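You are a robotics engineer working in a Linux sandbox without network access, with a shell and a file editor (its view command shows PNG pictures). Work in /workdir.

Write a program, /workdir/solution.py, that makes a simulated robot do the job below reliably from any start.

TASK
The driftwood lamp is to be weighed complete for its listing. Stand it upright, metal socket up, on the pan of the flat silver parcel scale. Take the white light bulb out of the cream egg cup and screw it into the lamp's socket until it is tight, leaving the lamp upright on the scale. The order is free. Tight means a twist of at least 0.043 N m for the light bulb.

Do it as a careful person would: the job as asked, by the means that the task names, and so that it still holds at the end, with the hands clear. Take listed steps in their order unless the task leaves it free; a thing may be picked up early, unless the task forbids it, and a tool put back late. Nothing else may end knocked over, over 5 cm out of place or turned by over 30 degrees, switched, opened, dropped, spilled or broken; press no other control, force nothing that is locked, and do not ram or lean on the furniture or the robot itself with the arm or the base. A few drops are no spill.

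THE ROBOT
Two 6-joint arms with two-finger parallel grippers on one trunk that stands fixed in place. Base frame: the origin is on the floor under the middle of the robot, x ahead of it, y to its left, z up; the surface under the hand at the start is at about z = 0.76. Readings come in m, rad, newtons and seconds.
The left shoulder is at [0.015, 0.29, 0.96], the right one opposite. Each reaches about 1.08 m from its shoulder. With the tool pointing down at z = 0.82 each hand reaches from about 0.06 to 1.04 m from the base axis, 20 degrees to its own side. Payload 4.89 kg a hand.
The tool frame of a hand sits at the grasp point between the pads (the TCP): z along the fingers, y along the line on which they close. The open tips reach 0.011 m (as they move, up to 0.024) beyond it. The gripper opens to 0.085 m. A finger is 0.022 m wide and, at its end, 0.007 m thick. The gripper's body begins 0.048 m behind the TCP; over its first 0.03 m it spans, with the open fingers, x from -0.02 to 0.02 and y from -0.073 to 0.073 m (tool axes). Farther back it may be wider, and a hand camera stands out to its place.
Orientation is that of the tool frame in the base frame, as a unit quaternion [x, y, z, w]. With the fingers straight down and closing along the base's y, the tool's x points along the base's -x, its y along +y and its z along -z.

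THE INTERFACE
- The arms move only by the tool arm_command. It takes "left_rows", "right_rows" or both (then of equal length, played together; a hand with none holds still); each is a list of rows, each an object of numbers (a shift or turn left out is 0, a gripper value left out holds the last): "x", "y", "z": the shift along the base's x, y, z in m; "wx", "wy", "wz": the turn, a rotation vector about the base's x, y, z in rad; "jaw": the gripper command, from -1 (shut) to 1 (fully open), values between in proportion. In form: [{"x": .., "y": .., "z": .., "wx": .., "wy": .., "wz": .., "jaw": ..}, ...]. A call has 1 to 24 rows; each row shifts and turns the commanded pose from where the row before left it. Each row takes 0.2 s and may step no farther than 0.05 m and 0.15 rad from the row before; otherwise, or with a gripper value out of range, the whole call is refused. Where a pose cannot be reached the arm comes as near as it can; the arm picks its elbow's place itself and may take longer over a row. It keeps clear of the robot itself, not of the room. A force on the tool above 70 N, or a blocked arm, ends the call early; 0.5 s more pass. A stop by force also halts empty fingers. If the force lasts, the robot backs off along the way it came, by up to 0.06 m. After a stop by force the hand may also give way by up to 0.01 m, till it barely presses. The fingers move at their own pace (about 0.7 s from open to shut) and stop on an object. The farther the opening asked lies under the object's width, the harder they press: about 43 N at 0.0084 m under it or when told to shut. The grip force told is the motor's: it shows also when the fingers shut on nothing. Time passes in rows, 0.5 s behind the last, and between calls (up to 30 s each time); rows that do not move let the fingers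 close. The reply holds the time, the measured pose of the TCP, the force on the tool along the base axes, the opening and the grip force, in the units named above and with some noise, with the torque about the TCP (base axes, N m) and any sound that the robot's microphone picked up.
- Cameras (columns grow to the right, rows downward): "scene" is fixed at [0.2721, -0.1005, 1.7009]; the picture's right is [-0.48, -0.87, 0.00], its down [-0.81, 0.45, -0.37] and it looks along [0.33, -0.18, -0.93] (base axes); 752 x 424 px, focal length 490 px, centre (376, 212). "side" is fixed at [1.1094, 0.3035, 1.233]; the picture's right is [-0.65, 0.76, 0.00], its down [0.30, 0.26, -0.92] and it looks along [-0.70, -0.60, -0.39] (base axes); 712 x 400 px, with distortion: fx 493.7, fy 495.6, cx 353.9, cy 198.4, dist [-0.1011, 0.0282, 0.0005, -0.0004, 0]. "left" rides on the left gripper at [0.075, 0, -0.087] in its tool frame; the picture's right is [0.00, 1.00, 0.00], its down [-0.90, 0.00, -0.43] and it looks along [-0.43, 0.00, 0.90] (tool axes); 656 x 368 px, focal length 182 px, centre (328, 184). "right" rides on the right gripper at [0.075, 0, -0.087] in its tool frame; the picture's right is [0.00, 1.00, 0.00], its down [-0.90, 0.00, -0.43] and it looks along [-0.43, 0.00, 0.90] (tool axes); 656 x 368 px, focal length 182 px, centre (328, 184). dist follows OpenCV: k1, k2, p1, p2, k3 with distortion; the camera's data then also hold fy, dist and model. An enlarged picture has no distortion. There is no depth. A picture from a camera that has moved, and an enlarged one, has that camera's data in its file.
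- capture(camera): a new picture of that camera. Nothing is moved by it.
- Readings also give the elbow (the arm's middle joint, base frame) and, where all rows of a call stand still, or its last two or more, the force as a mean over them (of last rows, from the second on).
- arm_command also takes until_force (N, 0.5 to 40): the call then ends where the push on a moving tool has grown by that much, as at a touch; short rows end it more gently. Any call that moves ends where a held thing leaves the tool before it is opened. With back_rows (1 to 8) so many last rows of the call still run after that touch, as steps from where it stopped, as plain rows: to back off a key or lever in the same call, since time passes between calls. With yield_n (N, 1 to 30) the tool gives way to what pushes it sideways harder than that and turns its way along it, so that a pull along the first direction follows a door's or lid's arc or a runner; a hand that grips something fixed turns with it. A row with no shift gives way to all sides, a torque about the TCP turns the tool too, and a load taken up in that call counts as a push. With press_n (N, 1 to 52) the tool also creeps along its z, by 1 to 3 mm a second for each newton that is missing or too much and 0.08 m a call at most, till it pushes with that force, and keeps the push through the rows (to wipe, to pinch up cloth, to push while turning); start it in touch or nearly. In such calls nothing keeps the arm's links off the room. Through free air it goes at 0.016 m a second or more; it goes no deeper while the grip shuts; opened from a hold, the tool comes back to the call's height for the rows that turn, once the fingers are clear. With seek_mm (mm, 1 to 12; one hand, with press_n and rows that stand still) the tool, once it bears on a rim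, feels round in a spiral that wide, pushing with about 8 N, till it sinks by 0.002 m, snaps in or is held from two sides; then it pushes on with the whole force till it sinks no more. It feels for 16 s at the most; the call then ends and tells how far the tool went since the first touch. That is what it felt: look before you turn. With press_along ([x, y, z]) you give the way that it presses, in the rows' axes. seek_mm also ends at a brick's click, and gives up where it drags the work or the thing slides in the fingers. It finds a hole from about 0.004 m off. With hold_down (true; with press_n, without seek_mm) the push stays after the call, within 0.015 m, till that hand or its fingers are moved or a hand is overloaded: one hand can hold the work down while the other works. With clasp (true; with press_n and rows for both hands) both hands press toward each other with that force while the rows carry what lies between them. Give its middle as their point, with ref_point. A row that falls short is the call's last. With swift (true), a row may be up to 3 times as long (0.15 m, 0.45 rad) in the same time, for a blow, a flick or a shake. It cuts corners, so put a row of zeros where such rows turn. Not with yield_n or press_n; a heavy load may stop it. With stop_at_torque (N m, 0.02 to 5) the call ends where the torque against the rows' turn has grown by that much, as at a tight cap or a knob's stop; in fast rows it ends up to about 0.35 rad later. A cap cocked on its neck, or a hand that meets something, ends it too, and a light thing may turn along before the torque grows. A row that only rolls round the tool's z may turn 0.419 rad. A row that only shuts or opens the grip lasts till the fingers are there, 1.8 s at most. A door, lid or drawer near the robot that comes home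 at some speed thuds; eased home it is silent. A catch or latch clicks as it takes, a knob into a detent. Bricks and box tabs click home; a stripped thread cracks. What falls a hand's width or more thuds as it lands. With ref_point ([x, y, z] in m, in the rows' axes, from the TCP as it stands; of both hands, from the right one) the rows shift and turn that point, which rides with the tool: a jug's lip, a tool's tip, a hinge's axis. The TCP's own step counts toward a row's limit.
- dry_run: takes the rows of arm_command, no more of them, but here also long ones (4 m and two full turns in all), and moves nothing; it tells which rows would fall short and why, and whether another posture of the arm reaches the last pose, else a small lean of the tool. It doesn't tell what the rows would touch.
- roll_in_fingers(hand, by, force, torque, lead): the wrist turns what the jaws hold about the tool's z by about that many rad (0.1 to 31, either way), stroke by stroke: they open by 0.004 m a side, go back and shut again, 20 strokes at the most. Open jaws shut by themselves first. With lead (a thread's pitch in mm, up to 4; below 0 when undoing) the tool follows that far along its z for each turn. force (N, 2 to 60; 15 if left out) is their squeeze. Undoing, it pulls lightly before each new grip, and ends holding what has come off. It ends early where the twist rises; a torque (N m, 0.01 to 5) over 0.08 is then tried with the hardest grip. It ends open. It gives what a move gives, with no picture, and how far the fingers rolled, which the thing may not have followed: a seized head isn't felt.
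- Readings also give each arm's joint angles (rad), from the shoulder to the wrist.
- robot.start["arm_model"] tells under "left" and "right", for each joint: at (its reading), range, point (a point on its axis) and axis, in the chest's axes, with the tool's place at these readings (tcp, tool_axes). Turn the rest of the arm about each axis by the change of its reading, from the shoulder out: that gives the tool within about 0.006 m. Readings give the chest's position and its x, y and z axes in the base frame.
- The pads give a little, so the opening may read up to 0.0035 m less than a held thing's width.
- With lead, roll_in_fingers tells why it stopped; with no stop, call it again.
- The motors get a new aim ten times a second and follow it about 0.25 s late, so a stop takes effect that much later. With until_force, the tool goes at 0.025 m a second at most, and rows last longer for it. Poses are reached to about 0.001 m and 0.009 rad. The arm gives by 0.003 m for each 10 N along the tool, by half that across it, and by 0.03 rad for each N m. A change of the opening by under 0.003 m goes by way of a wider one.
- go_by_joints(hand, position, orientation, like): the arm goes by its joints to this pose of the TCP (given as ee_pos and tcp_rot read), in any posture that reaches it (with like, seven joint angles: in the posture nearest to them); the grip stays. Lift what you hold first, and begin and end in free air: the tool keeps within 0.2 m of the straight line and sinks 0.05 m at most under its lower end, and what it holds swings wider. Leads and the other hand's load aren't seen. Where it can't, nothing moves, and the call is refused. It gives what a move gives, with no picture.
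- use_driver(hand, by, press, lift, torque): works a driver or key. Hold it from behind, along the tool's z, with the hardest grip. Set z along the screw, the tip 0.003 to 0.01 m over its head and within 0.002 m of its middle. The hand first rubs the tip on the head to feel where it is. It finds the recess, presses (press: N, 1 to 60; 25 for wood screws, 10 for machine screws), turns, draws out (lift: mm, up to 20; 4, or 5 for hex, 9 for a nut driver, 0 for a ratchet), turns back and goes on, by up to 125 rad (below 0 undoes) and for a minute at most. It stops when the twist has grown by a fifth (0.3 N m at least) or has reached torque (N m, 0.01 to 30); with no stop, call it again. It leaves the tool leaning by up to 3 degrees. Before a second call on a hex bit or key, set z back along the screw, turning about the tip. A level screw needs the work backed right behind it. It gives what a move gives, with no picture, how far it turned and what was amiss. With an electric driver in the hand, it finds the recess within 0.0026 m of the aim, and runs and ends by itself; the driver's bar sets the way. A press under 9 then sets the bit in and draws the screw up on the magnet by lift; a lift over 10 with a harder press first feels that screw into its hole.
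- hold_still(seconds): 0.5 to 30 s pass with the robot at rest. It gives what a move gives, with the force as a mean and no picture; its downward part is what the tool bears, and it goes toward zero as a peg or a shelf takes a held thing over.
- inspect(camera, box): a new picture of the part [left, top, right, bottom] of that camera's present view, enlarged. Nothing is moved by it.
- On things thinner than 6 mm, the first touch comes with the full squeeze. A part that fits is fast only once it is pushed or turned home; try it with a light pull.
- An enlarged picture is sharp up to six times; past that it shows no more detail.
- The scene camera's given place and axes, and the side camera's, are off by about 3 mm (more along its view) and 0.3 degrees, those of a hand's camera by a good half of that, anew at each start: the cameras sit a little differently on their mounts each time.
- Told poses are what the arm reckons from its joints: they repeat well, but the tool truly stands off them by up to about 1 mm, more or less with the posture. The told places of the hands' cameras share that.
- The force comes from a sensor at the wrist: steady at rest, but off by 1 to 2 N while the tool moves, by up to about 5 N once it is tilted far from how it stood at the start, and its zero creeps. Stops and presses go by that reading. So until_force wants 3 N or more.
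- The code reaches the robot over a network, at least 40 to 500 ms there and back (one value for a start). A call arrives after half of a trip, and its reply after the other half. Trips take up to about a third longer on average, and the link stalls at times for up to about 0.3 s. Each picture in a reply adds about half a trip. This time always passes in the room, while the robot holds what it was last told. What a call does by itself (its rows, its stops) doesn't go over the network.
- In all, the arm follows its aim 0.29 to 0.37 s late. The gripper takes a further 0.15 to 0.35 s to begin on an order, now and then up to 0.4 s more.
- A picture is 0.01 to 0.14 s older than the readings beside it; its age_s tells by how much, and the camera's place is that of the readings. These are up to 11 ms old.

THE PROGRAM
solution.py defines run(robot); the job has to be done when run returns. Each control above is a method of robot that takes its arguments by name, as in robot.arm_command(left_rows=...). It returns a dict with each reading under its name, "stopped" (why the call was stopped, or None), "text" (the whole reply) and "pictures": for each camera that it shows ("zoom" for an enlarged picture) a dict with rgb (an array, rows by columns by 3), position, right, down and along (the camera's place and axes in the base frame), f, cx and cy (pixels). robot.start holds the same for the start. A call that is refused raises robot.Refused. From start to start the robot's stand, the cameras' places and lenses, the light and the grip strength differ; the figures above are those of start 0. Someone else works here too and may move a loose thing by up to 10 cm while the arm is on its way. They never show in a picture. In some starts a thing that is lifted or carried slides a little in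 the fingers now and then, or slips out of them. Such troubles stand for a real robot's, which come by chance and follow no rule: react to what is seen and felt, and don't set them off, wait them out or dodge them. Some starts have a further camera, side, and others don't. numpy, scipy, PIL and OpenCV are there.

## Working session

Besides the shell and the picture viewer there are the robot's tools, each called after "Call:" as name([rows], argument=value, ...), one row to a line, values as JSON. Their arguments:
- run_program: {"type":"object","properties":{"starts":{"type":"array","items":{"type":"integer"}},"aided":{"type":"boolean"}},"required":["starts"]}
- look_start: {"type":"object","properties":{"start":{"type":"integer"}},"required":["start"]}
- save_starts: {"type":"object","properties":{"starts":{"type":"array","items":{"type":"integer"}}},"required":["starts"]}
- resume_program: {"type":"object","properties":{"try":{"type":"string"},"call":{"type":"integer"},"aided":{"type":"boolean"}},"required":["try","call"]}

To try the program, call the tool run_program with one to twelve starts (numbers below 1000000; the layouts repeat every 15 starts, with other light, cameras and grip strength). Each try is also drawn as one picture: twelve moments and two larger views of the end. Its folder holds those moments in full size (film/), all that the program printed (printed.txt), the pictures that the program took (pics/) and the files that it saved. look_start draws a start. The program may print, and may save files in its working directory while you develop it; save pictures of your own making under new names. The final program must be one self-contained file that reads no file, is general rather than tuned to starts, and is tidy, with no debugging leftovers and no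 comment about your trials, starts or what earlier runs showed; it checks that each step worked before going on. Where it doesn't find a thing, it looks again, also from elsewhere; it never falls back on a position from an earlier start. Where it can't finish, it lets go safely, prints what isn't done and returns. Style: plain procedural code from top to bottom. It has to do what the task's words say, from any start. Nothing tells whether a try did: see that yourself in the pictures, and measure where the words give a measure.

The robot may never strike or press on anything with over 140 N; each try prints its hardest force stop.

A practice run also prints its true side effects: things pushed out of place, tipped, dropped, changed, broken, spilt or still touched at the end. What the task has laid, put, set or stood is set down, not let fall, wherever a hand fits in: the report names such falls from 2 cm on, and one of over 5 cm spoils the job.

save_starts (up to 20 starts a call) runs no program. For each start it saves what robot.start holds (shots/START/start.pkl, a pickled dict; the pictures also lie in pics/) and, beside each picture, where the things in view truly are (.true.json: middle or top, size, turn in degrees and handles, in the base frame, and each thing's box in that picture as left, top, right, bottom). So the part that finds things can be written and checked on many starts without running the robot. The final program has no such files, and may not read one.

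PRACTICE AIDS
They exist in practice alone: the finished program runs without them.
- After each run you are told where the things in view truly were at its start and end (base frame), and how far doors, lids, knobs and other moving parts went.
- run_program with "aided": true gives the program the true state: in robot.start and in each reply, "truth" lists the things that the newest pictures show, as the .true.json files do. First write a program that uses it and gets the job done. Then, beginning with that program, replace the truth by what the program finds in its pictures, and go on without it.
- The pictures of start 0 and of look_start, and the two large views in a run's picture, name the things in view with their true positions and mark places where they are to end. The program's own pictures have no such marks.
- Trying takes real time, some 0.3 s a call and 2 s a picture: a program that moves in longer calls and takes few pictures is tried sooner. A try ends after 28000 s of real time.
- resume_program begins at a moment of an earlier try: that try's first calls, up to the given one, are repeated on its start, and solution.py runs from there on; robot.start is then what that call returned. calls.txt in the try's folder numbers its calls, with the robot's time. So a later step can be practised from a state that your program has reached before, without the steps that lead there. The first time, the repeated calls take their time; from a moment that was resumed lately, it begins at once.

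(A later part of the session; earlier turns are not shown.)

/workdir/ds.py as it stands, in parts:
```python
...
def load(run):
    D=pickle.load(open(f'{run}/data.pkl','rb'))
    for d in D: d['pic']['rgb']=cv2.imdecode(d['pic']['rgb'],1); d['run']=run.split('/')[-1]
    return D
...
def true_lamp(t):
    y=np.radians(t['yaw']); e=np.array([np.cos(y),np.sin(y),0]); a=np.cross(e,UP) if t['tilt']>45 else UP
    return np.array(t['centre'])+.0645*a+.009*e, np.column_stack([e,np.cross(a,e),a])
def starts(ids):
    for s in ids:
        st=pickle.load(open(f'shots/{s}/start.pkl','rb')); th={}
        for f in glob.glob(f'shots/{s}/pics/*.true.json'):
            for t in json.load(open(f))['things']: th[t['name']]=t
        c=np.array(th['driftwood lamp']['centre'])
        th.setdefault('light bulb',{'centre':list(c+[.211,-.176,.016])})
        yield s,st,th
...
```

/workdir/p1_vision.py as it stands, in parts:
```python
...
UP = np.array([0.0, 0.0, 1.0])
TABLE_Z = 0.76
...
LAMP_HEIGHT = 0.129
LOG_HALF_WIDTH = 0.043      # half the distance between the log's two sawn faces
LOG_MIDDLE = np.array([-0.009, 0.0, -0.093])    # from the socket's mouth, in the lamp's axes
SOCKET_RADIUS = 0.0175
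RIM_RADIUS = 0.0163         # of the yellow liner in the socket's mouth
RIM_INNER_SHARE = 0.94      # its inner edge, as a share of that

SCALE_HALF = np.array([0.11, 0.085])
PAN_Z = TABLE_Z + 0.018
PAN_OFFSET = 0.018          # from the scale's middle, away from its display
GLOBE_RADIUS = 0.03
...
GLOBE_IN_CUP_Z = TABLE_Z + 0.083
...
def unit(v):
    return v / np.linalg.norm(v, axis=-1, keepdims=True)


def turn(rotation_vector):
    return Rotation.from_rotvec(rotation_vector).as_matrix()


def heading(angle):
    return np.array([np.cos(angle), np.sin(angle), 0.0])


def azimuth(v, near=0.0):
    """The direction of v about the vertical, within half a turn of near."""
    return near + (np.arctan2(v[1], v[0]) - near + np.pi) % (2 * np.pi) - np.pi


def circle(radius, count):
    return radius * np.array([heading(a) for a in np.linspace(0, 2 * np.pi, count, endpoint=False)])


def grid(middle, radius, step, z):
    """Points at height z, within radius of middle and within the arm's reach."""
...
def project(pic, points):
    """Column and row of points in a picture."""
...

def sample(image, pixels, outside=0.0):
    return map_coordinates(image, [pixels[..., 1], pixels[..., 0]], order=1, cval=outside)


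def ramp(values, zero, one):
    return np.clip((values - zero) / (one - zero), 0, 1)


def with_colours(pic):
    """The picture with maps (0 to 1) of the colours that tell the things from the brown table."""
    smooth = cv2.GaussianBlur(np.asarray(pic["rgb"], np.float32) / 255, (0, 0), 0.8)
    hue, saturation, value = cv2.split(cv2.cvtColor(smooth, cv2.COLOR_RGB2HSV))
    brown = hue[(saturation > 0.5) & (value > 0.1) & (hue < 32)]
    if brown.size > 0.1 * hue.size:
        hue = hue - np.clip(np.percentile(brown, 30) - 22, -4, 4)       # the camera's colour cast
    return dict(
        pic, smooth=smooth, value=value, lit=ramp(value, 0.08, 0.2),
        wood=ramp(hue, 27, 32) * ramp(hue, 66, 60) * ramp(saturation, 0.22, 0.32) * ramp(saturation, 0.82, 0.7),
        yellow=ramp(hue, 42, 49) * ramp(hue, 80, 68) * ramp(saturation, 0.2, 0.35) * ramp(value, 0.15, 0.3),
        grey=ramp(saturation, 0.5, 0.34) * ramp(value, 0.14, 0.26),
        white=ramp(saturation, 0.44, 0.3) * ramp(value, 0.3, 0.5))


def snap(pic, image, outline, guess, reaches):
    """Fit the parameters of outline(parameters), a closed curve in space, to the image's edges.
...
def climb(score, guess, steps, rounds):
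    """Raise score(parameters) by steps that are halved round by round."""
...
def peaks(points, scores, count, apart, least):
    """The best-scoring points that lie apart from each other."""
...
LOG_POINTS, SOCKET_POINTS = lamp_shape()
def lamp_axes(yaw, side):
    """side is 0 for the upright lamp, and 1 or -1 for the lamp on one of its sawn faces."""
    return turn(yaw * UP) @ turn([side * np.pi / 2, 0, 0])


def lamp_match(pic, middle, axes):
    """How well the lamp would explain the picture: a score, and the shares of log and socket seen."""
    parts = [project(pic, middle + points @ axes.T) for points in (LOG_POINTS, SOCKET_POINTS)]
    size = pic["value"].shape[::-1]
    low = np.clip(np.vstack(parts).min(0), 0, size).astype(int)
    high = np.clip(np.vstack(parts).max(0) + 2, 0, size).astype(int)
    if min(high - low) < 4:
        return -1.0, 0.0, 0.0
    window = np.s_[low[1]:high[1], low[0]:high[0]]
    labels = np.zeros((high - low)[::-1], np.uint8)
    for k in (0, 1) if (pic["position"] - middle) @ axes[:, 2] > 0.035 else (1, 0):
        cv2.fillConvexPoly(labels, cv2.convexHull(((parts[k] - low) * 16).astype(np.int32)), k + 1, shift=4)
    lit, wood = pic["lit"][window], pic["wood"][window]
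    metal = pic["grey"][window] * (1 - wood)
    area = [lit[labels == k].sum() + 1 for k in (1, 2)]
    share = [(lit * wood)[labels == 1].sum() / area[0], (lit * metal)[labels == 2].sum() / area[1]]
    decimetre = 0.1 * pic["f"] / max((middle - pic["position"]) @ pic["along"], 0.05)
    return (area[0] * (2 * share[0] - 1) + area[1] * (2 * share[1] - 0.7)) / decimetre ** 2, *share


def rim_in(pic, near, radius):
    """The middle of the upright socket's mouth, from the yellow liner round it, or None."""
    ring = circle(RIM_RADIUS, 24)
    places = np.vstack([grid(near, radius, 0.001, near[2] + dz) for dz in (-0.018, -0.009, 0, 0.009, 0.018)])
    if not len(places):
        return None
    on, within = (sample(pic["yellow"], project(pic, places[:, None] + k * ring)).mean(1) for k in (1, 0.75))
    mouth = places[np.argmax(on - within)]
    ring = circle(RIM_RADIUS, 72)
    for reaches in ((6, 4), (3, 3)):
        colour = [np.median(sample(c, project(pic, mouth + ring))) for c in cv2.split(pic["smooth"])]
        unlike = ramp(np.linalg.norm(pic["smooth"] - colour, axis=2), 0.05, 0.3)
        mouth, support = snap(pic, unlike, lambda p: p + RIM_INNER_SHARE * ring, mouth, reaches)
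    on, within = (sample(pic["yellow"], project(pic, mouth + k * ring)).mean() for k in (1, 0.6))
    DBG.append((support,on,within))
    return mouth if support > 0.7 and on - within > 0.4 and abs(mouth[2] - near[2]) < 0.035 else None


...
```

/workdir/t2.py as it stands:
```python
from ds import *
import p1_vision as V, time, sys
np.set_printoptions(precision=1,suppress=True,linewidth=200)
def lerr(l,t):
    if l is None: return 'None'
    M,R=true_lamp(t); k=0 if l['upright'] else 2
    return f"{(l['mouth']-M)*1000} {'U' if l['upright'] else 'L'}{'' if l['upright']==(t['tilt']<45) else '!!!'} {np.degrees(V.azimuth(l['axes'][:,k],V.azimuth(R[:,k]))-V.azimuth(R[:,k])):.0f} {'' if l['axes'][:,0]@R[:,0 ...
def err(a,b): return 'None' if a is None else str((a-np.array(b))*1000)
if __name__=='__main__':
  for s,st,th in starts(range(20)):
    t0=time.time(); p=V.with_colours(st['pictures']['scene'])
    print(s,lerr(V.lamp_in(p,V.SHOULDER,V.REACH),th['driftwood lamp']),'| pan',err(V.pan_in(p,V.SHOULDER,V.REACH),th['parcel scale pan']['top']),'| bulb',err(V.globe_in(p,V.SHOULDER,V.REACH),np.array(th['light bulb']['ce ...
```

View /workdir/my/a.png

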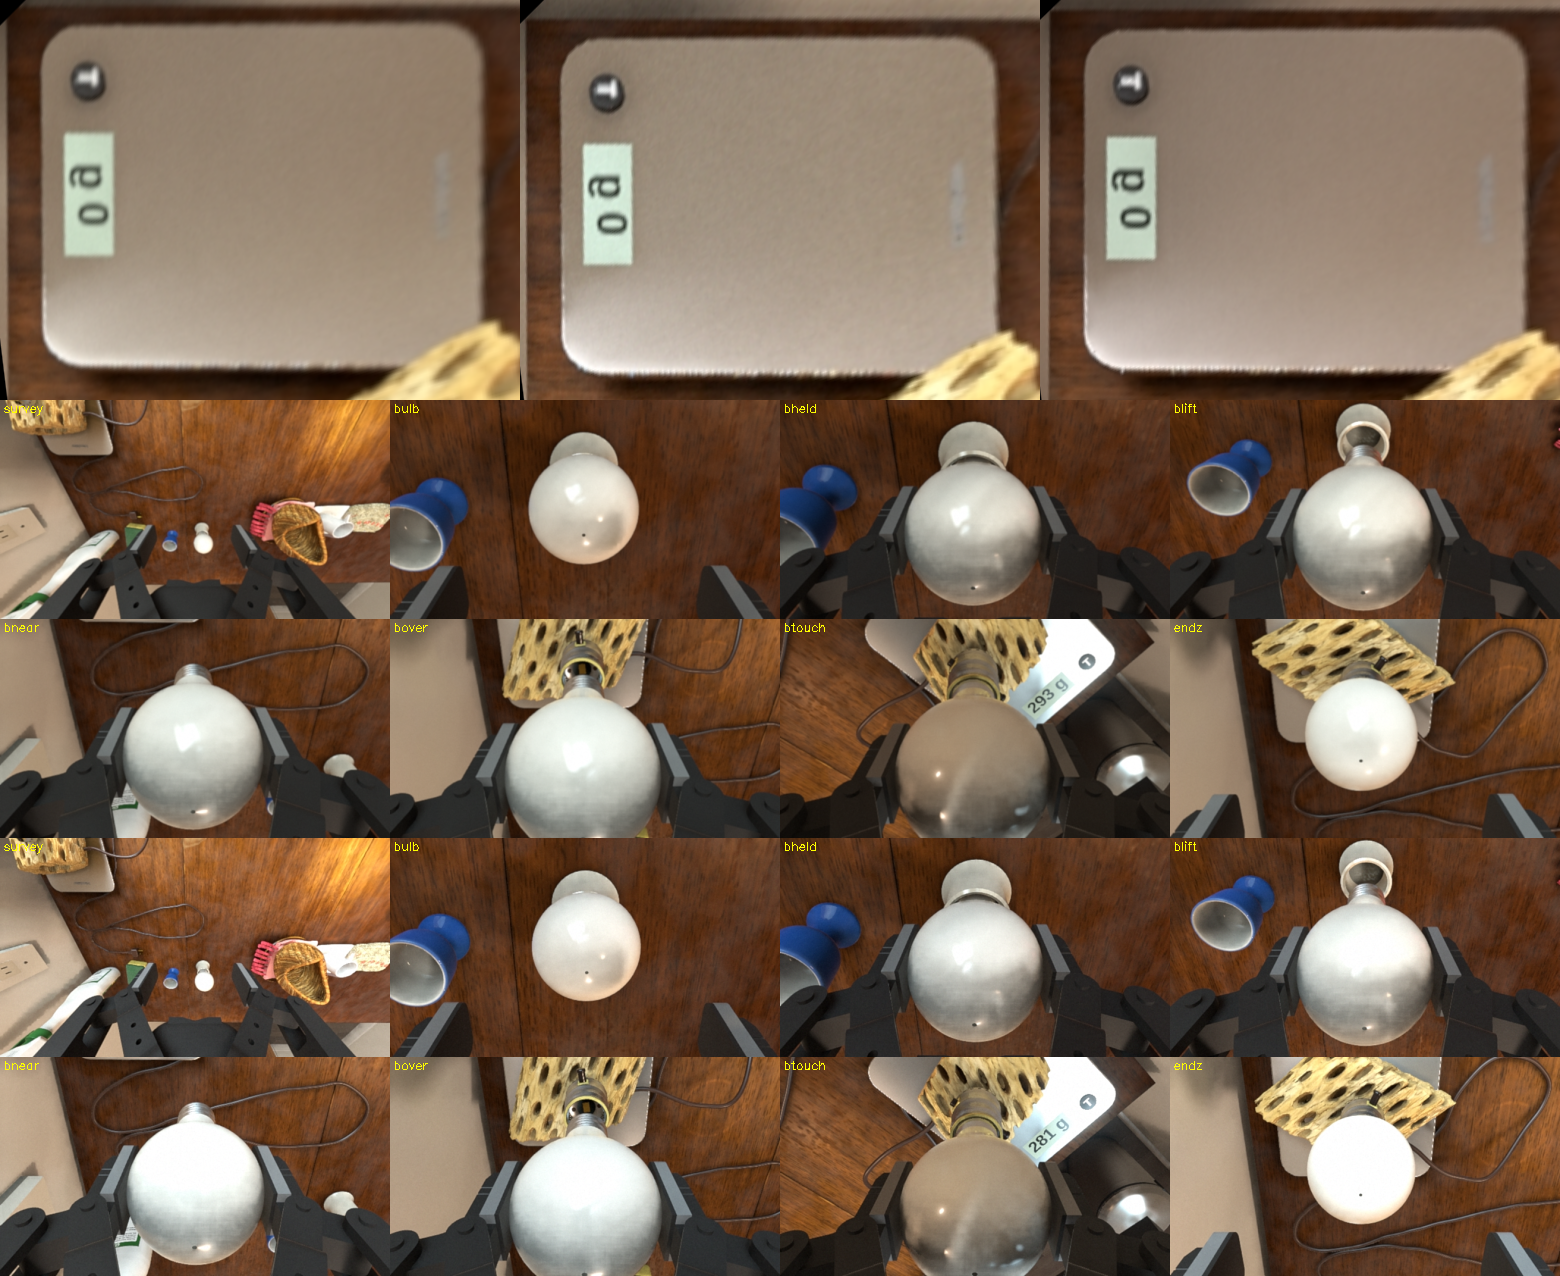

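```bash
cd /workdir && python3 - <<'EOF'
s=open('p1_vision.py').read()
a=s.index('def rim_in')
s=s[:a]+'''def lamp_fits(pic, near, radius):
    """The lamp, upright and on either face, fitted to each wooden patch: the likely fits, best first."""
    places = grid(near, radius, 0.01, TABLE_Z + LOG_HALF_WIDTH)
    wood = pic["wood"] * pic["lit"]
    disc = np.vstack([circle(0.02, 6), circle(0.04, 14)])
    flanks = np.array([[x, 0, -z] for x in (-0.03, 0.03) for z in (0.005, 0.015, 0.025)]) - LOG_MIDDLE
    fits = []
    for place in peaks(places, sample(wood, project(pic, places[:, None] + disc)).mean(1), 4, 0.09, 0.35):
        for side in (0, 1, -1):
            z = TABLE_Z + (LOG_HALF_WIDTH if side else LAMP_HEIGHT + LOG_MIDDLE[2])

            def score(p):
                return lamp_match(pic, np.array([p[0], p[1], z]), lamp_axes(p[2], side))[0]

            for half in (0, np.pi):
                guess = max(([*place[:2], half + yaw] for yaw in np.arange(0, np.pi, 0.3)), key=score)
                x, y, yaw = climb(score, guess, [0.008, 0.008, 0.16], 4)[1]
                middle, axes = np.array([x, y, z]), lamp_axes(yaw, side)
                match, log, socket = lamp_match(pic, middle, axes)
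                around = cv2.convexHull(project(pic, middle + 1.3 * LOG_POINTS @ axes.T).astype(np.float32))[:, 0]
                beyond = sample(wood, around).mean()
                beside = sample(pic["grey"], project(pic, middle + flanks @ axes.T)).mean() * abs(side)
                if log > 0.6 and socket - beside > 0.2 and beyond < 0.25:
                    fits.append({"mouth": middle - axes @ LOG_MIDDLE, "axes": axes, "upright": side == 0,
                                 "score": match - 2 * beyond - 0.3 * beside})
    return sorted(fits, key=lambda fit: -fit["score"])


def lamp_in(pic, near, radius):
    """The lamp as its mouth, its axes and whether it is upright, or None."""
    return next(iter(lamp_fits(pic, near, radius)), None)


def rim_in(pic, near, radius):
    """The middle of the upright socket's mouth, from the yellow liner round it, or None."""
    places = np.vstack([grid(near, radius, 0.001, near[2] + dz) for dz in (-0.018, -0.009, 0, 0.009, 0.018)])
    if not len(places):
        return None
    on, within = (sample(pic["yellow"], project(pic, places[:, None] + circle(k * RIM_RADIUS, 24))).mean(1)
                  for k in (1, 0.75))
    mouth = places[np.argmax(on - within)]
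    ring, inner_edge = circle(RIM_RADIUS, 72), circle(RIM_INNER_RADIUS, 72)
    for reaches in ((6, 4), (3, 3)):
        colour = [np.median(sample(c, project(pic, mouth + ring))) for c in cv2.split(pic["smooth"])]
        unlike = ramp(np.linalg.norm(pic["smooth"] - colour, axis=2) / max(*colour, 0.1), 0.06, 0.35)
        mouth, support = snap(pic, unlike, lambda p: p + inner_edge, mouth, reaches)
    on, within = (sample(pic["yellow"], project(pic, mouth + k * ring)).mean() for k in (1, 0.6))
    return mouth if support > 0.75 and on - within > 0.35 and abs(mouth[2] - near[2]) < 0.04 else None


def lamp_close_in(pic, near, radius):
    """As lamp_in, from close by: the lamp is upright where its rim shows, which also tells its ends apart."""
    fits = lamp_fits(pic, near, radius)
    upright = [fit for fit in fits if fit["upright"]]
    mouth = rim_in(pic, upright[0]["mouth"] + 0.009 * UP, 0.04) if upright else None
    if mouth is None:
        return fits[0] if fits and not fits[0]["upright"] else None

    def score(p):
        axes = lamp_axes(p[0], 0)
        return lamp_match(pic, mouth + axes @ LOG_MIDDLE, axes)[0]

    ends = [climb(score, [azimuth(end * upright[0]["axes"][:, 0])], [0.08], 3) for end in (1, -1)]
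    return {"mouth": mouth, "axes": lamp_axes(max(ends, key=lambda fit: fit[0])[1][0], 0), "upright": True}


# ---------------------------------------------------------------- the scale in a picture
# Its axes: x away from the display, z up.

def scale_border(margin, count):
    """Points round the scale's top, margin outside its edge, in its own axes."""
    ring = circle(1, count)
    return ring / (abs(ring) ** 12).sum(1, keepdims=True) ** (1 / 12) * [*(SCALE_HALF + margin), 0]


def scale_in(pic, near, radius):
    """The scale as the middle of its pan and its yaw, or None."""
    red, green, blue = cv2.split(pic["smooth"])
    places = grid(near, radius, 0.01, PAN_Z)
    inner = np.vstack([circle(0.04, 6), circle(0.07, 12)])
    places = places[sample(pic["grey"], project(pic, places[:, None] + inner)).mean(1) > 0.45]
    if not len(places):
        return None
    fits = []
    for yaw in np.arange(0, np.pi, np.pi / 24):
        inside, outside = (project(pic, places[:, None] + scale_border(margin, 36) @ turn(yaw * UP).T)
                           for margin in (-0.012, 0.01))
        step = ramp(sample(blue, inside) - sample(blue, outside, 1.0), 0.04, 0.15)
        scores = (sample(pic["grey"], inside) * step).mean(1)
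        fits.append((scores.max(), *places[np.argmax(scores), :2], yaw))
    border = scale_border(0, 96)
    (x, y, yaw), support = snap(pic, blue, lambda p: [p[0], p[1], PAN_Z] + border @ turn(p[2] * UP).T,
                                max(fits)[1:], (8, 4))
    middle = np.array([x, y, PAN_Z])
    ends = []
    for end in (yaw, yaw + np.pi):
        button, around, display = (project(pic, middle + points @ turn(end * UP).T) for points in (
            SCALE_BUTTON + circle(0.006, 12), SCALE_BUTTON + circle(0.016, 12), SCALE_DISPLAY + circle(0.009, 12)))
        dark = 1 - sample(green, button).mean() / (sample(green, around).mean() + 0.01)
        ends.append((dark * sample(pic["grey"], around).mean() + 4 * sample(green - red, display).mean(), end))
    DBG.append((max(fits)[0],support,max(ends)[0],min(ends)[0]))
    if max(fits)[0] < 0.6 or support < 0.3 or max(ends)[0] - min(ends)[0] < 0.15:
        return None
    return {"pan": middle + PAN_OFFSET * heading(max(ends)[1]), "yaw": max(ends)[1]}

DBG=[]
# ---------------------------------------------------------------- the bulb in a picture

def globe_outline(pic, centres, radius, count):
    """The outline that a ball shows to the camera, for one centre or for many."""
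    sight = centres - pic["position"]
    across = unit(np.cross(sight, pic["down"]))[..., None, :]
    other = np.cross(unit(sight)[..., None, :], across)
    widen = 1 / np.sqrt(np.maximum(1 - radius ** 2 / (sight ** 2).sum(-1), 0.1))[..., None, None]
    ring = circle(radius, count)
    return centres[..., None, :] + widen * (ring[:, :1] * across + ring[:, 1:2] * other)


def fit_globe(pic, guess, doubt):
    """The centre of the bulb's globe, within about doubt of guess, or None. Its size gives its distance."""
    reach = max(4, doubt * pic["f"] / np.linalg.norm(guess - pic["position"]))
    centre, support = snap(pic, pic["smooth"], lambda p: globe_outline(pic, p, GLOBE_RADIUS, 90), guess,
                           (reach, max(4, reach / 2), 4, 3))
    DBG.append((support,))
    return centre if support > 0.55 else None


def globe_in(pic, near, radius, heights=(GLOBE_IN_CUP_Z, TABLE_Z + GLOBE_RADIUS)):
    """The centre of a white ball of the globe's size at about one of these heights, or None."""
    places = np.vstack([grid(near, radius, 0.004, z) for z in heights])
    places = places[sample(pic["white"], project(pic, places)) > 0.5]
    if not len(places):
        return None
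    core, inside, outside = (
        sample(pic["white"], project(pic, globe_outline(pic, places, k * GLOBE_RADIUS, 20)), 0.5).mean(1)
        for k in (0.45, 0.85, 1.2))
    for guess in peaks(places, np.minimum(core, inside) - outside, 3, 0.05, 0.4):
        centre = fit_globe(pic, guess, 0.006)
        slack = 0.008 + 0.06 * np.linalg.norm(guess - pic["position"])
        if centre is not None and min(abs(centre[2] - z) for z in heights) < slack:
            return centre
    return None


def bulb_axis_in(pic, centre, expected):
    """The bulb's axis toward its top, from the dark pip there, if that shows near the expected one."""
    line = np.arange(-0.45, 0.45, 0.004)
    across = unit(np.cross(expected, pic["down"]))
    axes = unit(expected + line[:, None, None] * across + line[None, :, None] * np.cross(expected, across))
    points = centre + GLOBE_RADIUS * axes
    shade = np.log(sample(pic["value"], project(pic, points), 1.0) + 0.03)
    pits = cv2.morphologyEx(shade, cv2.MORPH_BLACKHAT, cv2.getStructuringElement(cv2.MORPH_ELLIPSE, (25, 25)))
    pits = cv2.GaussianBlur(pits, (0, 0), 4) * ((unit(pic["position"] - points) * axes).sum(-1) > 0.3)
    best = np.unravel_index(np.argmax(pits), pits.shape)
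    DBG.append((pits[best],))
    return axes[best] if pits[best] > 0.15 else None
'''
s=s.replace("RIM_RADIUS = 0.0163         # of the yellow liner in the socket's mouth\nRIM_INNER_SHARE = 0.94      # its inner edge, as a share of that","RIM_RADIUS = 0.0159         # of the yellow liner in the socket's mouth\nRIM_INNER_RADIUS = 0.0149")
s=s.replace("yellow=ramp(hue, 42, 49)","yellow=ramp(hue, 40, 47)")
s=s.replace("LOG_MIDDLE = np.array([-0.009, 0.0, -0.093])","LOG_MIDDLE = np.array([-0.009, 0.0, -0.095])")
s=s.replace("PAN_Z = TABLE_Z + 0.018","SCALE_BUTTON = np.array([-0.087, -0.058, 0.0])  # from its middle, in its own axes\nSCALE_DISPLAY = np.array([-0.086, 0.0, 0.0])\nPAN_Z = TABLE_Z + 0.018")
open('p1_vision.py','w').write(s)
EOF
cat > t4.py <<'EOF'
from ds import *
from t2 import lerr,err
import p1_vision as V, time, sys
def f2(): return ' '.join(f'{x:.2f}' for x in V.DBG[-1])
def serr(s,t): return 'None' if s is None else f"{err(s['pan'][:2],np.array(t['centre'])[:2]+[.018,0])} {np.degrees(V.azimuth(V.heading(s['yaw']))):.0f}"
if __name__=='__main__':
  for s,st,th in starts(range(20)):
    p=V.with_colours(st['pictures']['scene']); print(s,lerr(V.lamp_in(p,V.SHOULDER,V.REACH),th['driftwood lamp']),serr(V.scale_in(p,V.SHOULDER,V.REACH),th['parcel scale']),f2(),end=' | ' if s%2<1 else '\n')
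  for i in range(1,9):
    for d in load(f'runs/007_start{i}'):
        if d['tag'] in('topz','up','up2','placed'):
            p=V.with_colours(d['pic']); t=d['truth']['driftwood lamp']; t0=time.time()
            print(d['tag'],lerr(V.lamp_close_in(p,np.array(t['centre']),.15),t),end=' | ')
        if d['tag'] in('near','placed'):
            p=V.with_colours(d['pic']); t=d['truth']['parcel scale']
            print('S',serr(V.scale_in(p,np.array(t['centre']),.15),t),f2(),end=' | ')
    print()
EOF
cat > t5.py <<'EOF'
from t4 import *
for i in range(1,9):
    for d in load(f'runs/007_start{i}'):
        if d['tag'] in('survey','bulb','blift','bnear','endz'):
            p=V.with_colours(d['pic']); t=d['truth']['light bulb']; B=np.array(t['centre'])+[0,0,.0235]
            if d['tag'] in('survey','bulb'): c=V.globe_in(p,B,.3)
            elif d['tag']=='endz': c=V.fit_globe(p,B+.002,.006)
            else: c=V.globe_in(p,d['pose'][0],.02,d['pose'][0][2]+np.array([-.016,-.008,0,.008]))
            print(d['tag'],err(c,B),f2(),end=' ')
            if c is not None and d['tag']!='survey':
                a=V.bulb_axis_in(p,c,UP); print(None if a is None else np.degrees(a[:2]),t['tilt'],f2(),end='')
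            print(end=' | ')
    print()
EOF
python3 t4.py > o4.txt & python3 t5.py; wait; cat o4.txt
```

```text
survey [ 3.8 -0.4 -3.7] 0.90  | bulb [ 2.4  0.5 -2.9] 0.89 [-0.1 -0.1] 0 0.57 | blift [ 2.4  0.4 -2.9] 0.89 [-0.1 -0.3] 0 0.38 | bnear [ 2.6  0.7 -3.3] 0.90 [ 0.1 -0.3] 0 0.39 | endz [ 2.1  0.5 -3.5] 0.98 [-0.1  0.1] 0 0.55 | 
survey [ 1.2 -2.9  0.6] 0.97  | bulb [ 0.7 -1.7 -0.4] 0.90 [-0.3  0.3] 0 0.46 | blift [ 0.5 -0.9 -0.3] 0.86 [-0.3  0.1] 0 0.30 | bnear [ 0.6 -0.9 -0.7] 0.83 [0.1 0.6] 0 0.33 | endz [ 1.1 -2.3 -0.4] 0.98 [-0.3  0.3] 0 0.45 | 
survey [ 1.1 -0.4  0.6] 0.99  | bulb [-1.  -1.6  1.8] 0.96 [-0.1 -0.1] 0 0.56 | blift [-1.2 -2.1  1.4] 0.86 [ 0.1 -0.6] 0 0.36 | bnear [-0.4 -1.5  1.9] 0.89 [ 0.3 -0.6] 0 0.40 | endz [-1.  -1.5  1.5] 1.00 [-0.1 -0.1] 0 0.65 | 
survey [0.5 1.3 0.5] 0.89  | bulb [1.2 0.9 0.1] 0.89 [0.1 0.1] 0 0.53 | blift None 0.23  | bnear None 0.28  | endz [ 1.   0.6 -0.1] 0.93 [0.1 0.1] 0 0.49 | 
survey [ 1.3  0.2 -0.9] 0.98  | bulb [ 0.6  1.  -1. ] 0.91 [ 0.1 -0.1] 0 0.44 | blift [ 0.6  0.3 -0.8] 0.89 [ 0.3 -0.8] 0 0.34 | bnear [ 0.9  0.6 -1.2] 0.87 [ 0.6 -1.3] 1 0.40 | endz [ 0.8  0.8 -0.9] 0.99 [-0.1 -0.1] 0 0.46 | 
survey [ 3.4 -0.1  0.2] 0.99  | bulb [ 1.5 -1.1  1.9] 0.90 [-0.1  0.1] 0 0.48 | blift [ 1.3 -1.1  0.9] 0.88 [ 0.6 -0.6] 1 0.38 | bnear [ 1.9 -1.2  1.1] 0.83 [ 0.1 -0.3] 0 0.41 | endz [ 1.6 -0.7  0.8] 0.93 [-0.1  0.1] 0 0.66 | 
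survey [2.8 1.1 1.7] 0.92  | bulb [1.  1.2 1.8] 0.90 [-0.3  0.1] 0 0.55 | blift None 0.32  | bnear [0.8 0.1 1.1] 0.87 [-0.1 -1.5] 1 0.37 | endz [0.9 1.2 1.3] 0.96 [-0.3  0.1] 0 0.57 | 
survey [-0.9  1.4 -2.7] 0.97  | bulb [-0.7  1.5 -3.1] 0.89 [0.1 0.1] 0 0.45 | blift [-0.7  0.4 -3.7] 0.86 [-0.1 -1.9] 2 0.29 | bnear [-0.1  1.5 -3. ] 0.82 [ 0.3 -0.1] 0 0.35 | endz [-0.2  0.9 -3.1] 0.97 [-0.1  0.1] 0 0.40 | 
0 [ 0.7 -1.5  0. ] L -0  [-0.  -0.1] -0 1.00 0.99 0.48 -0.16 | 1 [9.5 0.6 0. ] L -1  [ 8.  -0.2] -0 1.00 1.00 0.46 -0.10
2 [-6.3  0.5  0. ] L -0  [-7.5  3.2] 0 1.00 0.99 0.48 -0.10 | 3 [-3.9 -1.4  0. ] L 7 flip [-4.  -2.5] 0 1.00 1.00 0.43 -0.10
4 [-3.3 -0.8  0. ] L 2  [ 3.8 -1.1] 0 1.00 1.00 0.56 -0.03 | 5 [-1.3  1.5  0. ] L -0  [ 0.7 -0.7] 0 1.00 0.98 0.51 -0.13
6 [-4.2 -1.6  0. ] L 1  None 0.73 0.27 0.76 -0.12 | 7 [-5.2  2.4  0. ] L 1  [-5.1 -0.6] 0 0.91 0.89 0.45 -0.07
8 [ 5.2 -3.4  0. ] L 5 flip [ 4.7 -2.2] 0 0.91 0.83 0.22 -0.11 | 9 [-1.8 -1.4  0. ] L 8 flip [-2.9 -2.9] 0 0.94 0.83 0.65 0.10
10 [4.3 4.6 0. ] L 6 flip [4.7 3.6] 0 0.97 0.92 0.51 0.16 | 11 [-3.4  4.4  0. ] L 1  [0.8 3.2] 0 1.00 0.96 0.47 -0.04
12 [1.3 0.6 0. ] L 6 flip [-0.6 -1.3] 0 1.00 0.99 0.75 0.06 | 13 [-2.3 -2.5  0. ] L -0  [-1.7 -1.4] -0 0.70 0.62 0.16 -0.20
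14 [-6.2 -2.6  0. ] L 1  [-7.3 -3.8] -0 1.00 1.00 0.67 0.07 | 15 [3.8 0.4 0. ] L 1  [8.4 1.8] 0 0.89 0.86 0.54 -0.05
16 [-2.3  0.2  0. ] L 2  [-1.   4.1] -0 1.00 0.99 0.46 -0.08 | 17 [-7. -4.  0.] L 3  [-0.9 -2.3] 0 1.00 0.83 0.57 0.11
18 [ 1.7 -6.5  0. ] L -0  [ 0.8 -2.7] -0 1.00 0.99 0.52 -0.07 | 19 [-3.2  6.4  0. ] L 1  [2.9 7. ] 0 0.94 0.81 0.45 -0.00
topz [ 1.5 -3.4  0. ] L -1  | up [ 0.4 -3.4 -3.3] U -2  | up2 [-1.6  2.7 -3.2] U -2  | S [2.9 4.3] -0 0.94 0.50 0.65 -0.10 | placed [ 14.2   3.6 -35.2] U -6  | S [2.6 1.7] -1 0.95 0.90 0.76 -0.11 | 
topz [ 0.5 -0.4  0. ] L -1  | up [-0.6 -0.3 -0.9] U -3  | up2 [ 2.2  0.2 -1.2] U -1  | S [11.9 -1.8] -0 0.94 0.52 0.05 -0.26 | placed None | S [ 1.4 -2.9] -0 0.89 0.97 0.63 -0.23 | 
topz [-0.3  1.5  0. ] L -0  | up [-1.2  1.8  1.2] U -1  | up2 [ 1.7 -0.8  1.7] U -1  | S [-1.1 -1.7] 0 0.92 0.95 0.58 -0.16 | placed None | S [-0.6 -0.8] -0 0.94 0.98 0.80 -0.14 | 
topz [ 2.5 -0.4  0. ] L -1  | up [ 0.9 -1.2 -0.2] U -2  | up2 [-0.6  0.6 -0.3] U -2  | S [2.  1.1] 0 0.92 0.96 0.54 -0.17 | placed [ 15.4   3.8 -36.4] U 6  | S [0.8 0.9] 0 0.92 0.98 0.74 -0.11 | 
topz [1.5 1.6 0. ] L -1  | up [-0.5  0.8 -1.7] U -3  | up2 [-0.1  1.7 -1.3] U -2  | S [0.2 3.1] -0 0.93 0.74 0.56 -0.18 | placed None | S [0.7 1.5] -0 0.96 0.98 0.62 -0.23 | 
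topz [-0.4 -1.4  0. ] L -2  | up [-1.7 -1.2  1.3] U -2  | up2 [1.1 1.4 1.8] U -3  | S [13.1 -1.8] 0 0.93 0.57 0.16 -0.16 | placed None | S [ 1.8 -1. ] 0 0.95 0.99 0.82 -0.12 | 
topz [ 1.6 -2.4  0. ] L -2  | up [ 1.2 -0.9  1.3] U -2  | up2 [-1.1  1.   1.3] U -1  | S [ 1.9 -0. ] 0 0.92 0.98 0.43 -0.27 | placed [  6.1   1.9 -11.8] U -1  | S [1.5 1.4] 0 0.89 1.00 0.63 -0.20 | 
topz [0.7 3.5 0. ] L -0  | up [ 0.2  1.  -4.2] U -1  | up2 [-0.4  1.  -4.1] U -2  | S [0.9 5. ] 0 0.95 0.62 0.62 -0.02 | placed [ 12.6   3.1 -35.4] U -4  | S [-0.4  1.5] -0 0.97 0.92 0.75 -0.06 | 
```

```bash
cd /workdir && ls runs/006_start0 runs/007_start1 && cut -c1-210 runs/006_start0/printed.txt | head -40; grep -A40 touch runs/007_start3/printed.txt | cut -c1-260 | head -30; sed -n 1,14p runs/007_start3/printed.txt | cut -c1-250
```

```text
runs/006_start0:
calls.txt
film
film.png
pics
printed.txt
solution.py

runs/007_start1:
calls.txt
data.pkl
film
film.png
pics
printed.txt
solution.py
zero [-0.02   0.005  0.012] [0.037 0.028 0.005] [ 0.1  0.1 -0.3]
 r t 192.8 [ 0.5081 -0.492   0.9639] z [ 0.005 -0.006 -1.   ] F [1.5, -0.6, 2.2] T [0.01, 0.0, 0.04] w 0.0595 21.2 q [-0.46 -0.04  0.    2.09  2.05  1.57 -1.96] 
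grip [0.036 0.024 0.032] [0.02  0.022 0.004] [ 1.2 -0.6  2.2]
 r t 204.2 [ 0.5079 -0.492   0.9637] z [ 0.003 -0.006 -1.   ] F [0.3, 2.8, 9.3] T [-0.07, 0.14, -0.02] w 0.0595 21.4 q [-0.46 -0.04  0.    2.08  2.05  1.57 -1.96] 
["right joints allow a turn about the tool's z of: [4.887, -1.047]"]
press [-0.021  0.165 -0.01 ] [0.039 0.029 0.014] [0.5 1.8 9.3]
0 0.9634 -1.667 None [0.028 0.063 0.017] [0.034 0.025 0.009] [0.5 1.7 9.6] ligh [0.509, -0.491, 0.939] 53.0 0 | drif [0.505, -0.5, 0.843] 67.0 0
1 0.9632 -1.367 None [0.057 0.102 0.028] [0.039 0.026 0.009] [0.6 1.8 9.2] ligh [0.509, -0.492, 0.939] 36.0 0 | drif [0.505, -0.5, 0.843] 67.0 0
2 0.963 -1.068 None [0.075 0.082 0.03 ] [0.02  0.02  0.006] [0.4 1.8 9.6] ligh [0.509, -0.492, 0.939] 19.0 0 | drif [0.505, -0.5, 0.843] 67.0 0
3 0.9626 -0.764 None [0.2   0.095 0.023] [0.026 0.022 0.007] [-0.   0.3  9.5] ligh [0.509, -0.492, 0.939] 1.0 0 | drif [0.506, -0.5, 0.843] 67.0 0
4 0.9624 -0.468 None [0.263 0.007 0.018] [0.021 0.02  0.004] [0.6 1.6 9.7] ligh [0.509, -0.492, 0.939] -16.0 0 | drif [0.505, -0.5, 0.843] 67.0 0
5 0.9622 -0.171 None [0.002 0.045 0.02 ] [0.027 0.024 0.012] [0.3 1.7 9.8] ligh [0.509, -0.492, 0.938] -33.0 0 | drif [0.505, -0.501, 0.843] 67.0 0
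6 0.9622 0.133 None [-0.018  0.037  0.013] [0.025 0.033 0.005] [0.2 1.7 9.1] ligh [0.509, -0.493, 0.938] -50.0 0 | drif [0.505, -0.501, 0.843] 67.0 0
7 0.9619 0.433 None [-0.042  0.062  0.022] [0.025 0.011 0.004] [0.3 0.8 9.5] ligh [0.509, -0.493, 0.938] -67.0 0 | drif [0.506, -0.501, 0.843] 66.0 0
8 0.9618 0.73 None [-0.03   0.09   0.058] [0.021 0.031 0.02 ] [2.  0.3 9.2] ligh [0.509, -0.493, 0.938] -84.0 0 | drif [0.505, -0.501, 0.843] 66.0 0
9 0.9617 1.025 None [-0.04   0.035  0.142] [0.013 0.01  0.034] [0.8 0.  9.1] ligh [0.509, -0.493, 0.938] -101.0 0 | drif [0.505, -0.501, 0.843] 63.0 0
10 0.961 1.326 None [0.04  0.207 0.083] [0.015 0.014 0.028] [ 0.4 -1.2  9.7] ligh [0.508, -0.493, 0.938] -119.0 0 | drif [0.501, -0.5, 0.843] 46.0 0
11 0.961 1.627 None [-0.028 -0.05   0.14 ] [0.013 0.026 0.044] [ 0.8 -0.5  9.1] ligh [0.508, -0.493, 0.938] -136.0 0 | drif [0.5, -0.497, 0.843] 28.0 0
12 0.9611 1.927 None [-0.117  0.002  0.12 ] [0.031 0.023 0.024] [1.7 1.3 9.1] ligh [0.508, -0.493, 0.938] -153.0 0 | drif [0.499, -0.495, 0.843] 11.0 0
13 0.9611 2.224 None [0.083 0.143 0.138] [0.02  0.016 0.024] [-0.1 -1.   9.7] ligh [0.507, -0.492, 0.938] -170.0 0 | drif [0.498, -0.492, 0.843] -6.0 0
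zero [-0.008  0.083  0.017] [0.033 0.024 0.016] [ 0.6 -0.  -0.4] ligh [0.507, -0.492, 0.938] -170.0 0 | drif [0.498, -0.492, 0.843] -6.0 0
touch r t 92.2 [ 0.5038 -0.49    0.9754] z [ 0. -0. -1.] F [0.1, -0.4, 0.8] T [0.06, 0.0, 0.01] w 0.0596 24.2 q [-0.46 -0.06  0.    2.07  2.01  1.57 -2.76] stopped in row 9 (right hand): the force on the tool changed by as much as was asked; the commanded pose
  btouch 92.2 [0.5038, -0.49, 0.9754] 0.0596 24.2 | drift [0.505, -0.499, 0.843] 100.0 0 | light [0.504, -0.491, 0.956] 42.0 0
stroke r t 99.6 [ 0.5033 -0.4893  0.9639] z [ 0.001  0.006 -1.   ] F [0.2, 2.0, 5.1] T [0.2, 0.0, 0.01] w 0.0596 24.5 q [-0.46 -0.05  0.    2.09  2.04  1.57  2.96] 
ligh [0.504, -0.49, 0.944] 74.0 0 | drif [0.505, -0.499, 0.843] 96.0 0
stroke r t 120.2 [ 0.5038 -0.4901  0.9588] z [-0.    -0.002 -1.   ] F [-1.5, 0.6, 9.5] T [0.16, 0.1, 0.02] w 0.0596 24.4 q [-0.46 -0.04  0.    2.1   2.06  1.57  2.86] 
ligh [0.504, -0.49, 0.941] 106.0 0 | drif [0.505, -0.499, 0.843] 96.0 0
stroke r t 140.7 [ 0.5041 -0.49    0.9564] z [ 0.  0. -1.] F [-0.2, -0.6, 0.8] T [0.2, 0.0, -0.06] w 0.0596 24.6 q [-0.46 -0.04  0.    2.1   2.07  1.57  2.45] stopped in row 22 (right hand): the torque grew by the amount asked; the commanded pose is now the me
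ligh [0.505, -0.49, 0.938] 162.0 0 | drif [0.505, -0.499, 0.843] 91.0 0
[ 0.11   0.006 -0.034] [0.014 0.019 0.005] [-0.2 -0.5 -0.2]
stroke r t 162.1 [ 0.5045 -0.4901  0.9568] z [-0.002 -0.004 -1.   ] F [0.3, -0.8, -0.6] T [0.16, 0.04, 0.0] w 0.0596 24.5 q [-0.46 -0.04  0.    2.1   2.07  1.57 -2.8 ] stopped in row 2 (right hand): the torque grew by the amount asked; the commanded pose is no
ligh [0.505, -0.49, 0.938] 160.0 0 | drif [0.504, -0.499, 0.843] 89.0 0
[ 0.082  0.014 -0.034] [0.017 0.01  0.01 ] [-0.6 -0.7 -0.3]
stroke r t 175.0 [ 0.504  -0.49    0.9571] z [ 0.002 -0.001 -1.   ] F [0.3, 0.1, 1.4] T [0.0, 0.06, -0.04] w 0.0596 24.1 q [-0.46 -0.04  0.    2.1   2.07  1.57 -2.8 ] stopped in row 2 (right hand): the torque grew by the amount asked; the commanded pose is now
ligh [0.505, -0.491, 0.938] 157.0 0 | drif [0.504, -0.5, 0.843] 86.0 0
[ 0.098  0.108 -0.012] [0.004 0.015 0.007] [ 0.  -0.7 -0.2]
stroke r t 188.3 [ 0.5037 -0.4903  0.9577] z [ 0.003 -0.004 -1.   ] F [-0.6, 0.6, 1.4] T [-0.05, 0.01, -0.04] w 0.0596 24.6 q [-0.46 -0.04  0.    2.1   2.07  1.57 -2.68] stopped in row 3 (right hand): the torque grew by the amount asked; the commanded pose is 
ligh [0.505, -0.492, 0.938] 148.0 0 | drif [0.502, -0.501, 0.843] 73.0 0
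[-0.044 -0.002 -0.02 ] [0.022 0.021 0.009] [-0.7  0.2 -0.5]
stroke r t 202.1 [ 0.5041 -0.4906  0.958 ] z [ 0.004 -0.002 -1.   ] F [-0.4, -0.4, 1.7] T [-0.01, 0.04, -0.04] w 0.0596 24.8 q [-0.46 -0.04  0.    2.1   2.07  1.57 -2.64] stopped in row 3 (right hand): the torque grew by the amount asked; the commanded pose is
ligh [0.505, -0.492, 0.938] 137.0 0 | drif [0.501, -0.5, 0.843] 64.0 0
[ 0.028  0.038 -0.012] [0.007 0.013 0.004] [-0.3 -0.1 -0.4]
  end 219.9 [0.5034, -0.4905, 1.0475] 0.0851 0.1 | drift [0.501, -0.5, 0.843] 64.0 0 | light [0.505, -0.492, 0.938] 137.0 0
  endz 219.9 [0.5034, -0.4905, 1.0475] 0.0851 0.1 | drift [0.501, -0.5, 0.843] 64.0 0 | light [0.505, -0.492, 0.938] 137.0 0
  endscene 222.9 [0.4001, -0.1494, 1.1002] 0.0851 0.1 | drift [0.501, -0.5, 0.843] 64.0 0 | light [0.505, -0.492, 0.938] 137.0 0
  scene 2.4 [0.4831, -0.3769, 1.0814] 0.0851 0.1 | drift [0.639, 0.006, 0.803] 178.0 90
  top 6.3 [0.6287, -0.0198, 0.9735] 0.0851 0.0 | drift [0.639, 0.006, 0.803] 178.0 90 | light [0.85, -0.17, 0.819] -90.0 0
  topz 6.3 [0.6287, -0.0198, 0.9735] 0.0851 0.0 | drift [0.639, 0.006, 0.803] 178.0 90 | light [0.85, -0.17, 0.819] -90.0 0
  scenez 6.3 [0.6287, -0.0198, 0.9735] 0.0851 0.0 | drift [0.639, 0.006, 0.803] 178.0 90 | light [0.85, -0.17, 0.819] -90.0 0
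  pre 8.9 [0.6332, 0.0928, 0.8717] 0.0724 0.1 | drift [0.639, 0.006, 0.803] 178.0 90
  at 11.2 [0.6316, 0.0527, 0.8043] 0.0724 0.1 | drift [0.639, 0.006, 0.803] 178.0 90
  held 15.2 [0.6318, 0.0523, 0.8137] 0.0352 40.6 | drift [0.639, 0.006, 0.813] 177.0 90
  turned 19.7 [0.6289, -0.0171, 0.8845] 0.0352 40.9 | drift [0.638, -0.016, 0.838] 178.0 2 | light [0.85, -0.17, 0.819] -90.0 0
STOPPED stopped in row 10 (right hand): the force on the tool changed by as much as was asked; the commanded pose now lies on the row's line, as far along as the tool got
down r t 22.7 [ 0.6291 -0.016   0.8717] z [ 0.03   0.88  -0.473] F [2.1, -1.2, -3.6] T [0.43, 0.01, 0.22] w 0.0352 41.2 q [0.1  0.68 0.   1.88 2.81 0.51 1.84] stopped in row 10 (right hand): the force on the tool changed by as much as was asked; the 
  up 28.3 [0.6288, -0.0168, 0.9648] 0.0719 0.1 | drift [0.638, -0.016, 0.825] 179.0 0 | light [0.85, -0.17, 0.819] -90.0 0
  scene 28.3 [0.6288, -0.0168, 0.9648] 0.0719 0.1 | drift [0.638, -0.016, 0.825] 179.0 0 | light [0.85, -0.17, 0.819] -90.0 0
  up2 35.5 [0.6288, -0.0166, 0.9547] 0.0719 0.1 | drift [0.638, -0.016, 0.825] 179.0 0 | light [0.85, -0.17, 0.819] -90.0 0
  held2 41.8 [0.6286, -0.016, 0.9055] 0.0356 41.0 | drift [0.638, -0.015, 0.855] 179.0 1 | light [0.85, -0.17, 0.819] -90.0 0
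```

```bash
cd /workdir && python3 - <<'EOF'
import re
s=open('p1_vision.py').read()
s=re.sub(r"\n *DBG.append.*","",s).replace("DBG=[]\n","\n")
s=s.replace('''    """The middle of the upright socket's mouth, from the yellow liner round it, or None."""''','''    """The mouth and the axis of the upright socket, from the yellow liner round it, or None."""''')
s=s.replace('''        mouth, support = snap(pic, unlike, lambda p: p + inner_edge, mouth, reaches)
    on, within = (sample(pic["yellow"], project(pic, mouth + k * ring)).mean() for k in (1, 0.6))
    return mouth if support > 0.75 and on - within > 0.35 and abs(mouth[2] - near[2]) < 0.04 else None
''','''        mouth = snap(pic, unlike, lambda p: p + inner_edge, mouth, reaches)[0]
    leaning, support = snap(pic, unlike, lambda p: p[:3] + inner_edge @ turn([p[3], p[4], 0]).T,
                            [*mouth, 0, 0], (4, 3))
    on, within = (sample(pic["yellow"], project(pic, mouth + k * ring)).mean() for k in (1, 0.6))
    if support < 0.75 or on - within < 0.35 or abs(mouth[2] - near[2]) > 0.04:
        return None
    return {"mouth": mouth, "axis": turn([*leaning[3:], 0]) @ UP}
''')
s=s.replace('''    mouth = rim_in(pic, upright[0]["mouth"] + 0.009 * UP, 0.04) if upright else None
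    if mouth is None:
        return fits[0] if fits and not fits[0]["upright"] else None
''','''    rim = rim_in(pic, upright[0]["mouth"] + 0.009 * UP, 0.04) if upright else None
    if rim is None:
        return fits[0] if fits and not fits[0]["upright"] else None
    mouth = rim["mouth"]
''')
s=s.replace('''    (x, y, yaw), support = snap(pic, blue, lambda p: [p[0], p[1], PAN_Z] + border @ turn(p[2] * UP).T,
                                max(fits)[1:], (8, 4))''','''    reach = max(6, 0.018 * pixels_per_metre(pic, np.array([*max(fits)[1:3], PAN_Z])))
    (x, y, yaw), support = snap(pic, blue, lambda p: [p[0], p[1], PAN_Z] + border @ turn(p[2] * UP).T,
                                max(fits)[1:], (reach, reach, 4))''')
s=s.replace('''    reach = max(4, doubt * pic["f"] / np.linalg.norm(guess - pic["position"]))''','''    reach = max(4, doubt * pixels_per_metre(pic, guess))''')
s=s.replace('''    decimetre = 0.1 * pic["f"] / max((middle - pic["position"]) @ pic["along"], 0.05)''','''    decimetre = 0.1 * pixels_per_metre(pic, middle)''')
s=s.replace('''def sample(image''','''def pixels_per_metre(pic, point):
    return pic["f"] / max((point - pic["position"]) @ pic["along"], 0.05)


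def sample(image''')
open('p1_vision.py','w').write(s)
EOF
cat > t5.py <<'EOF'
from t4 import *
for i in range(1,9):
    for d in load(f'runs/007_start{i}'):
        if d['tag'] in('rim',):
            p=V.with_colours(d['pic']); t=d['truth']['driftwood lamp']; M,R=true_lamp(t)
            m=V.rim_in(p,M+[.01,.01,.005],.02); print(err(m['mouth'],M),np.degrees(m['axis'][:2]),end=' | ')
        if d['tag']=='near':
            p=V.with_colours(d['pic']); t=d['truth']['parcel scale']
            print('S',serr(V.scale_in(p,np.array(t['centre']),.15),t),end=' | ')
        if d['tag']=='bnear':
            p=V.with_colours(d['pic']); t=d['truth']['light bulb']; B=np.array(t['centre'])+[0,0,.0235]
            print([int(V.fit_globe(p,B+[0,0,dz],.006) is not None) for dz in np.arange(-.02,.021,.004)],end=' | ')
    print()
EOF
python3 t5.py
```

```text
S [2.9 2.7] -0 | [-1.1  3.  -3.3] [-0.1  0.1] | [-0.8 -3.3 -3. ] [0.4 0.1] | [0, 0, 0, 1, 1, 1, 1, 0, 0, 0, 0] | 
S [ 0.7 -2.1] -0 | [ 2.6 -0.7 -0.6] [-0.5  0.1] | [ 0.1  0.1 -0.5] [ 0.6 -0.1] | [0, 0, 0, 1, 1, 1, 1, 1, 0, 0, 0] | 
S [-1.1 -1.7] 0 | [ 1.3 -1.4  1.6] [ 0.1 -0.3] | [-0.9  2.   1.5] [-0.1  0. ] | [0, 0, 0, 0, 1, 1, 1, 1, 0, 0, 0] | 
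S [2. 1.] 0 | [-0.3  1.1 -0.1] [-0.1  0.4] | [ 0.9 -1.2 -0.2] [ 0.1 -0.4] | [0, 0, 0, 1, 1, 1, 1, 1, 0, 0, 0] | 
S [0.2 3. ] -0 | [ 0.8  1.4 -0.6] [-0.  -0.1] | [ 0.1  0.9 -1. ] [ 0.4 -0.2] | [0, 0, 0, 1, 1, 1, 1, 0, 0, 0, 0] | 
S [ 1.9 -1.9] 0 | [2.2 1.5 1.5] [-0.2  0.1] | [-1.4 -0.1  1.2] [ 0.1 -0.1] | [0, 0, 0, 0, 1, 1, 1, 1, 0, 0, 0] | 
S [1.9 0. ] 0 | [-0.5  1.   1.7] [-0.2 -0.1] | [ 1.3 -1.4  1.3] [0.2 0. ] | [0, 0, 0, 0, 1, 1, 1, 1, 0, 0, 0] | 
S [0.9 5. ] 0 | [-0.   0.4 -3. ] [-0.2  0. ] | [ 1.2  0.8 -3.3] [ 0.6 -0.3] | [0, 0, 1, 1, 1, 1, 1, 0, 0, 0, 0] | 
```

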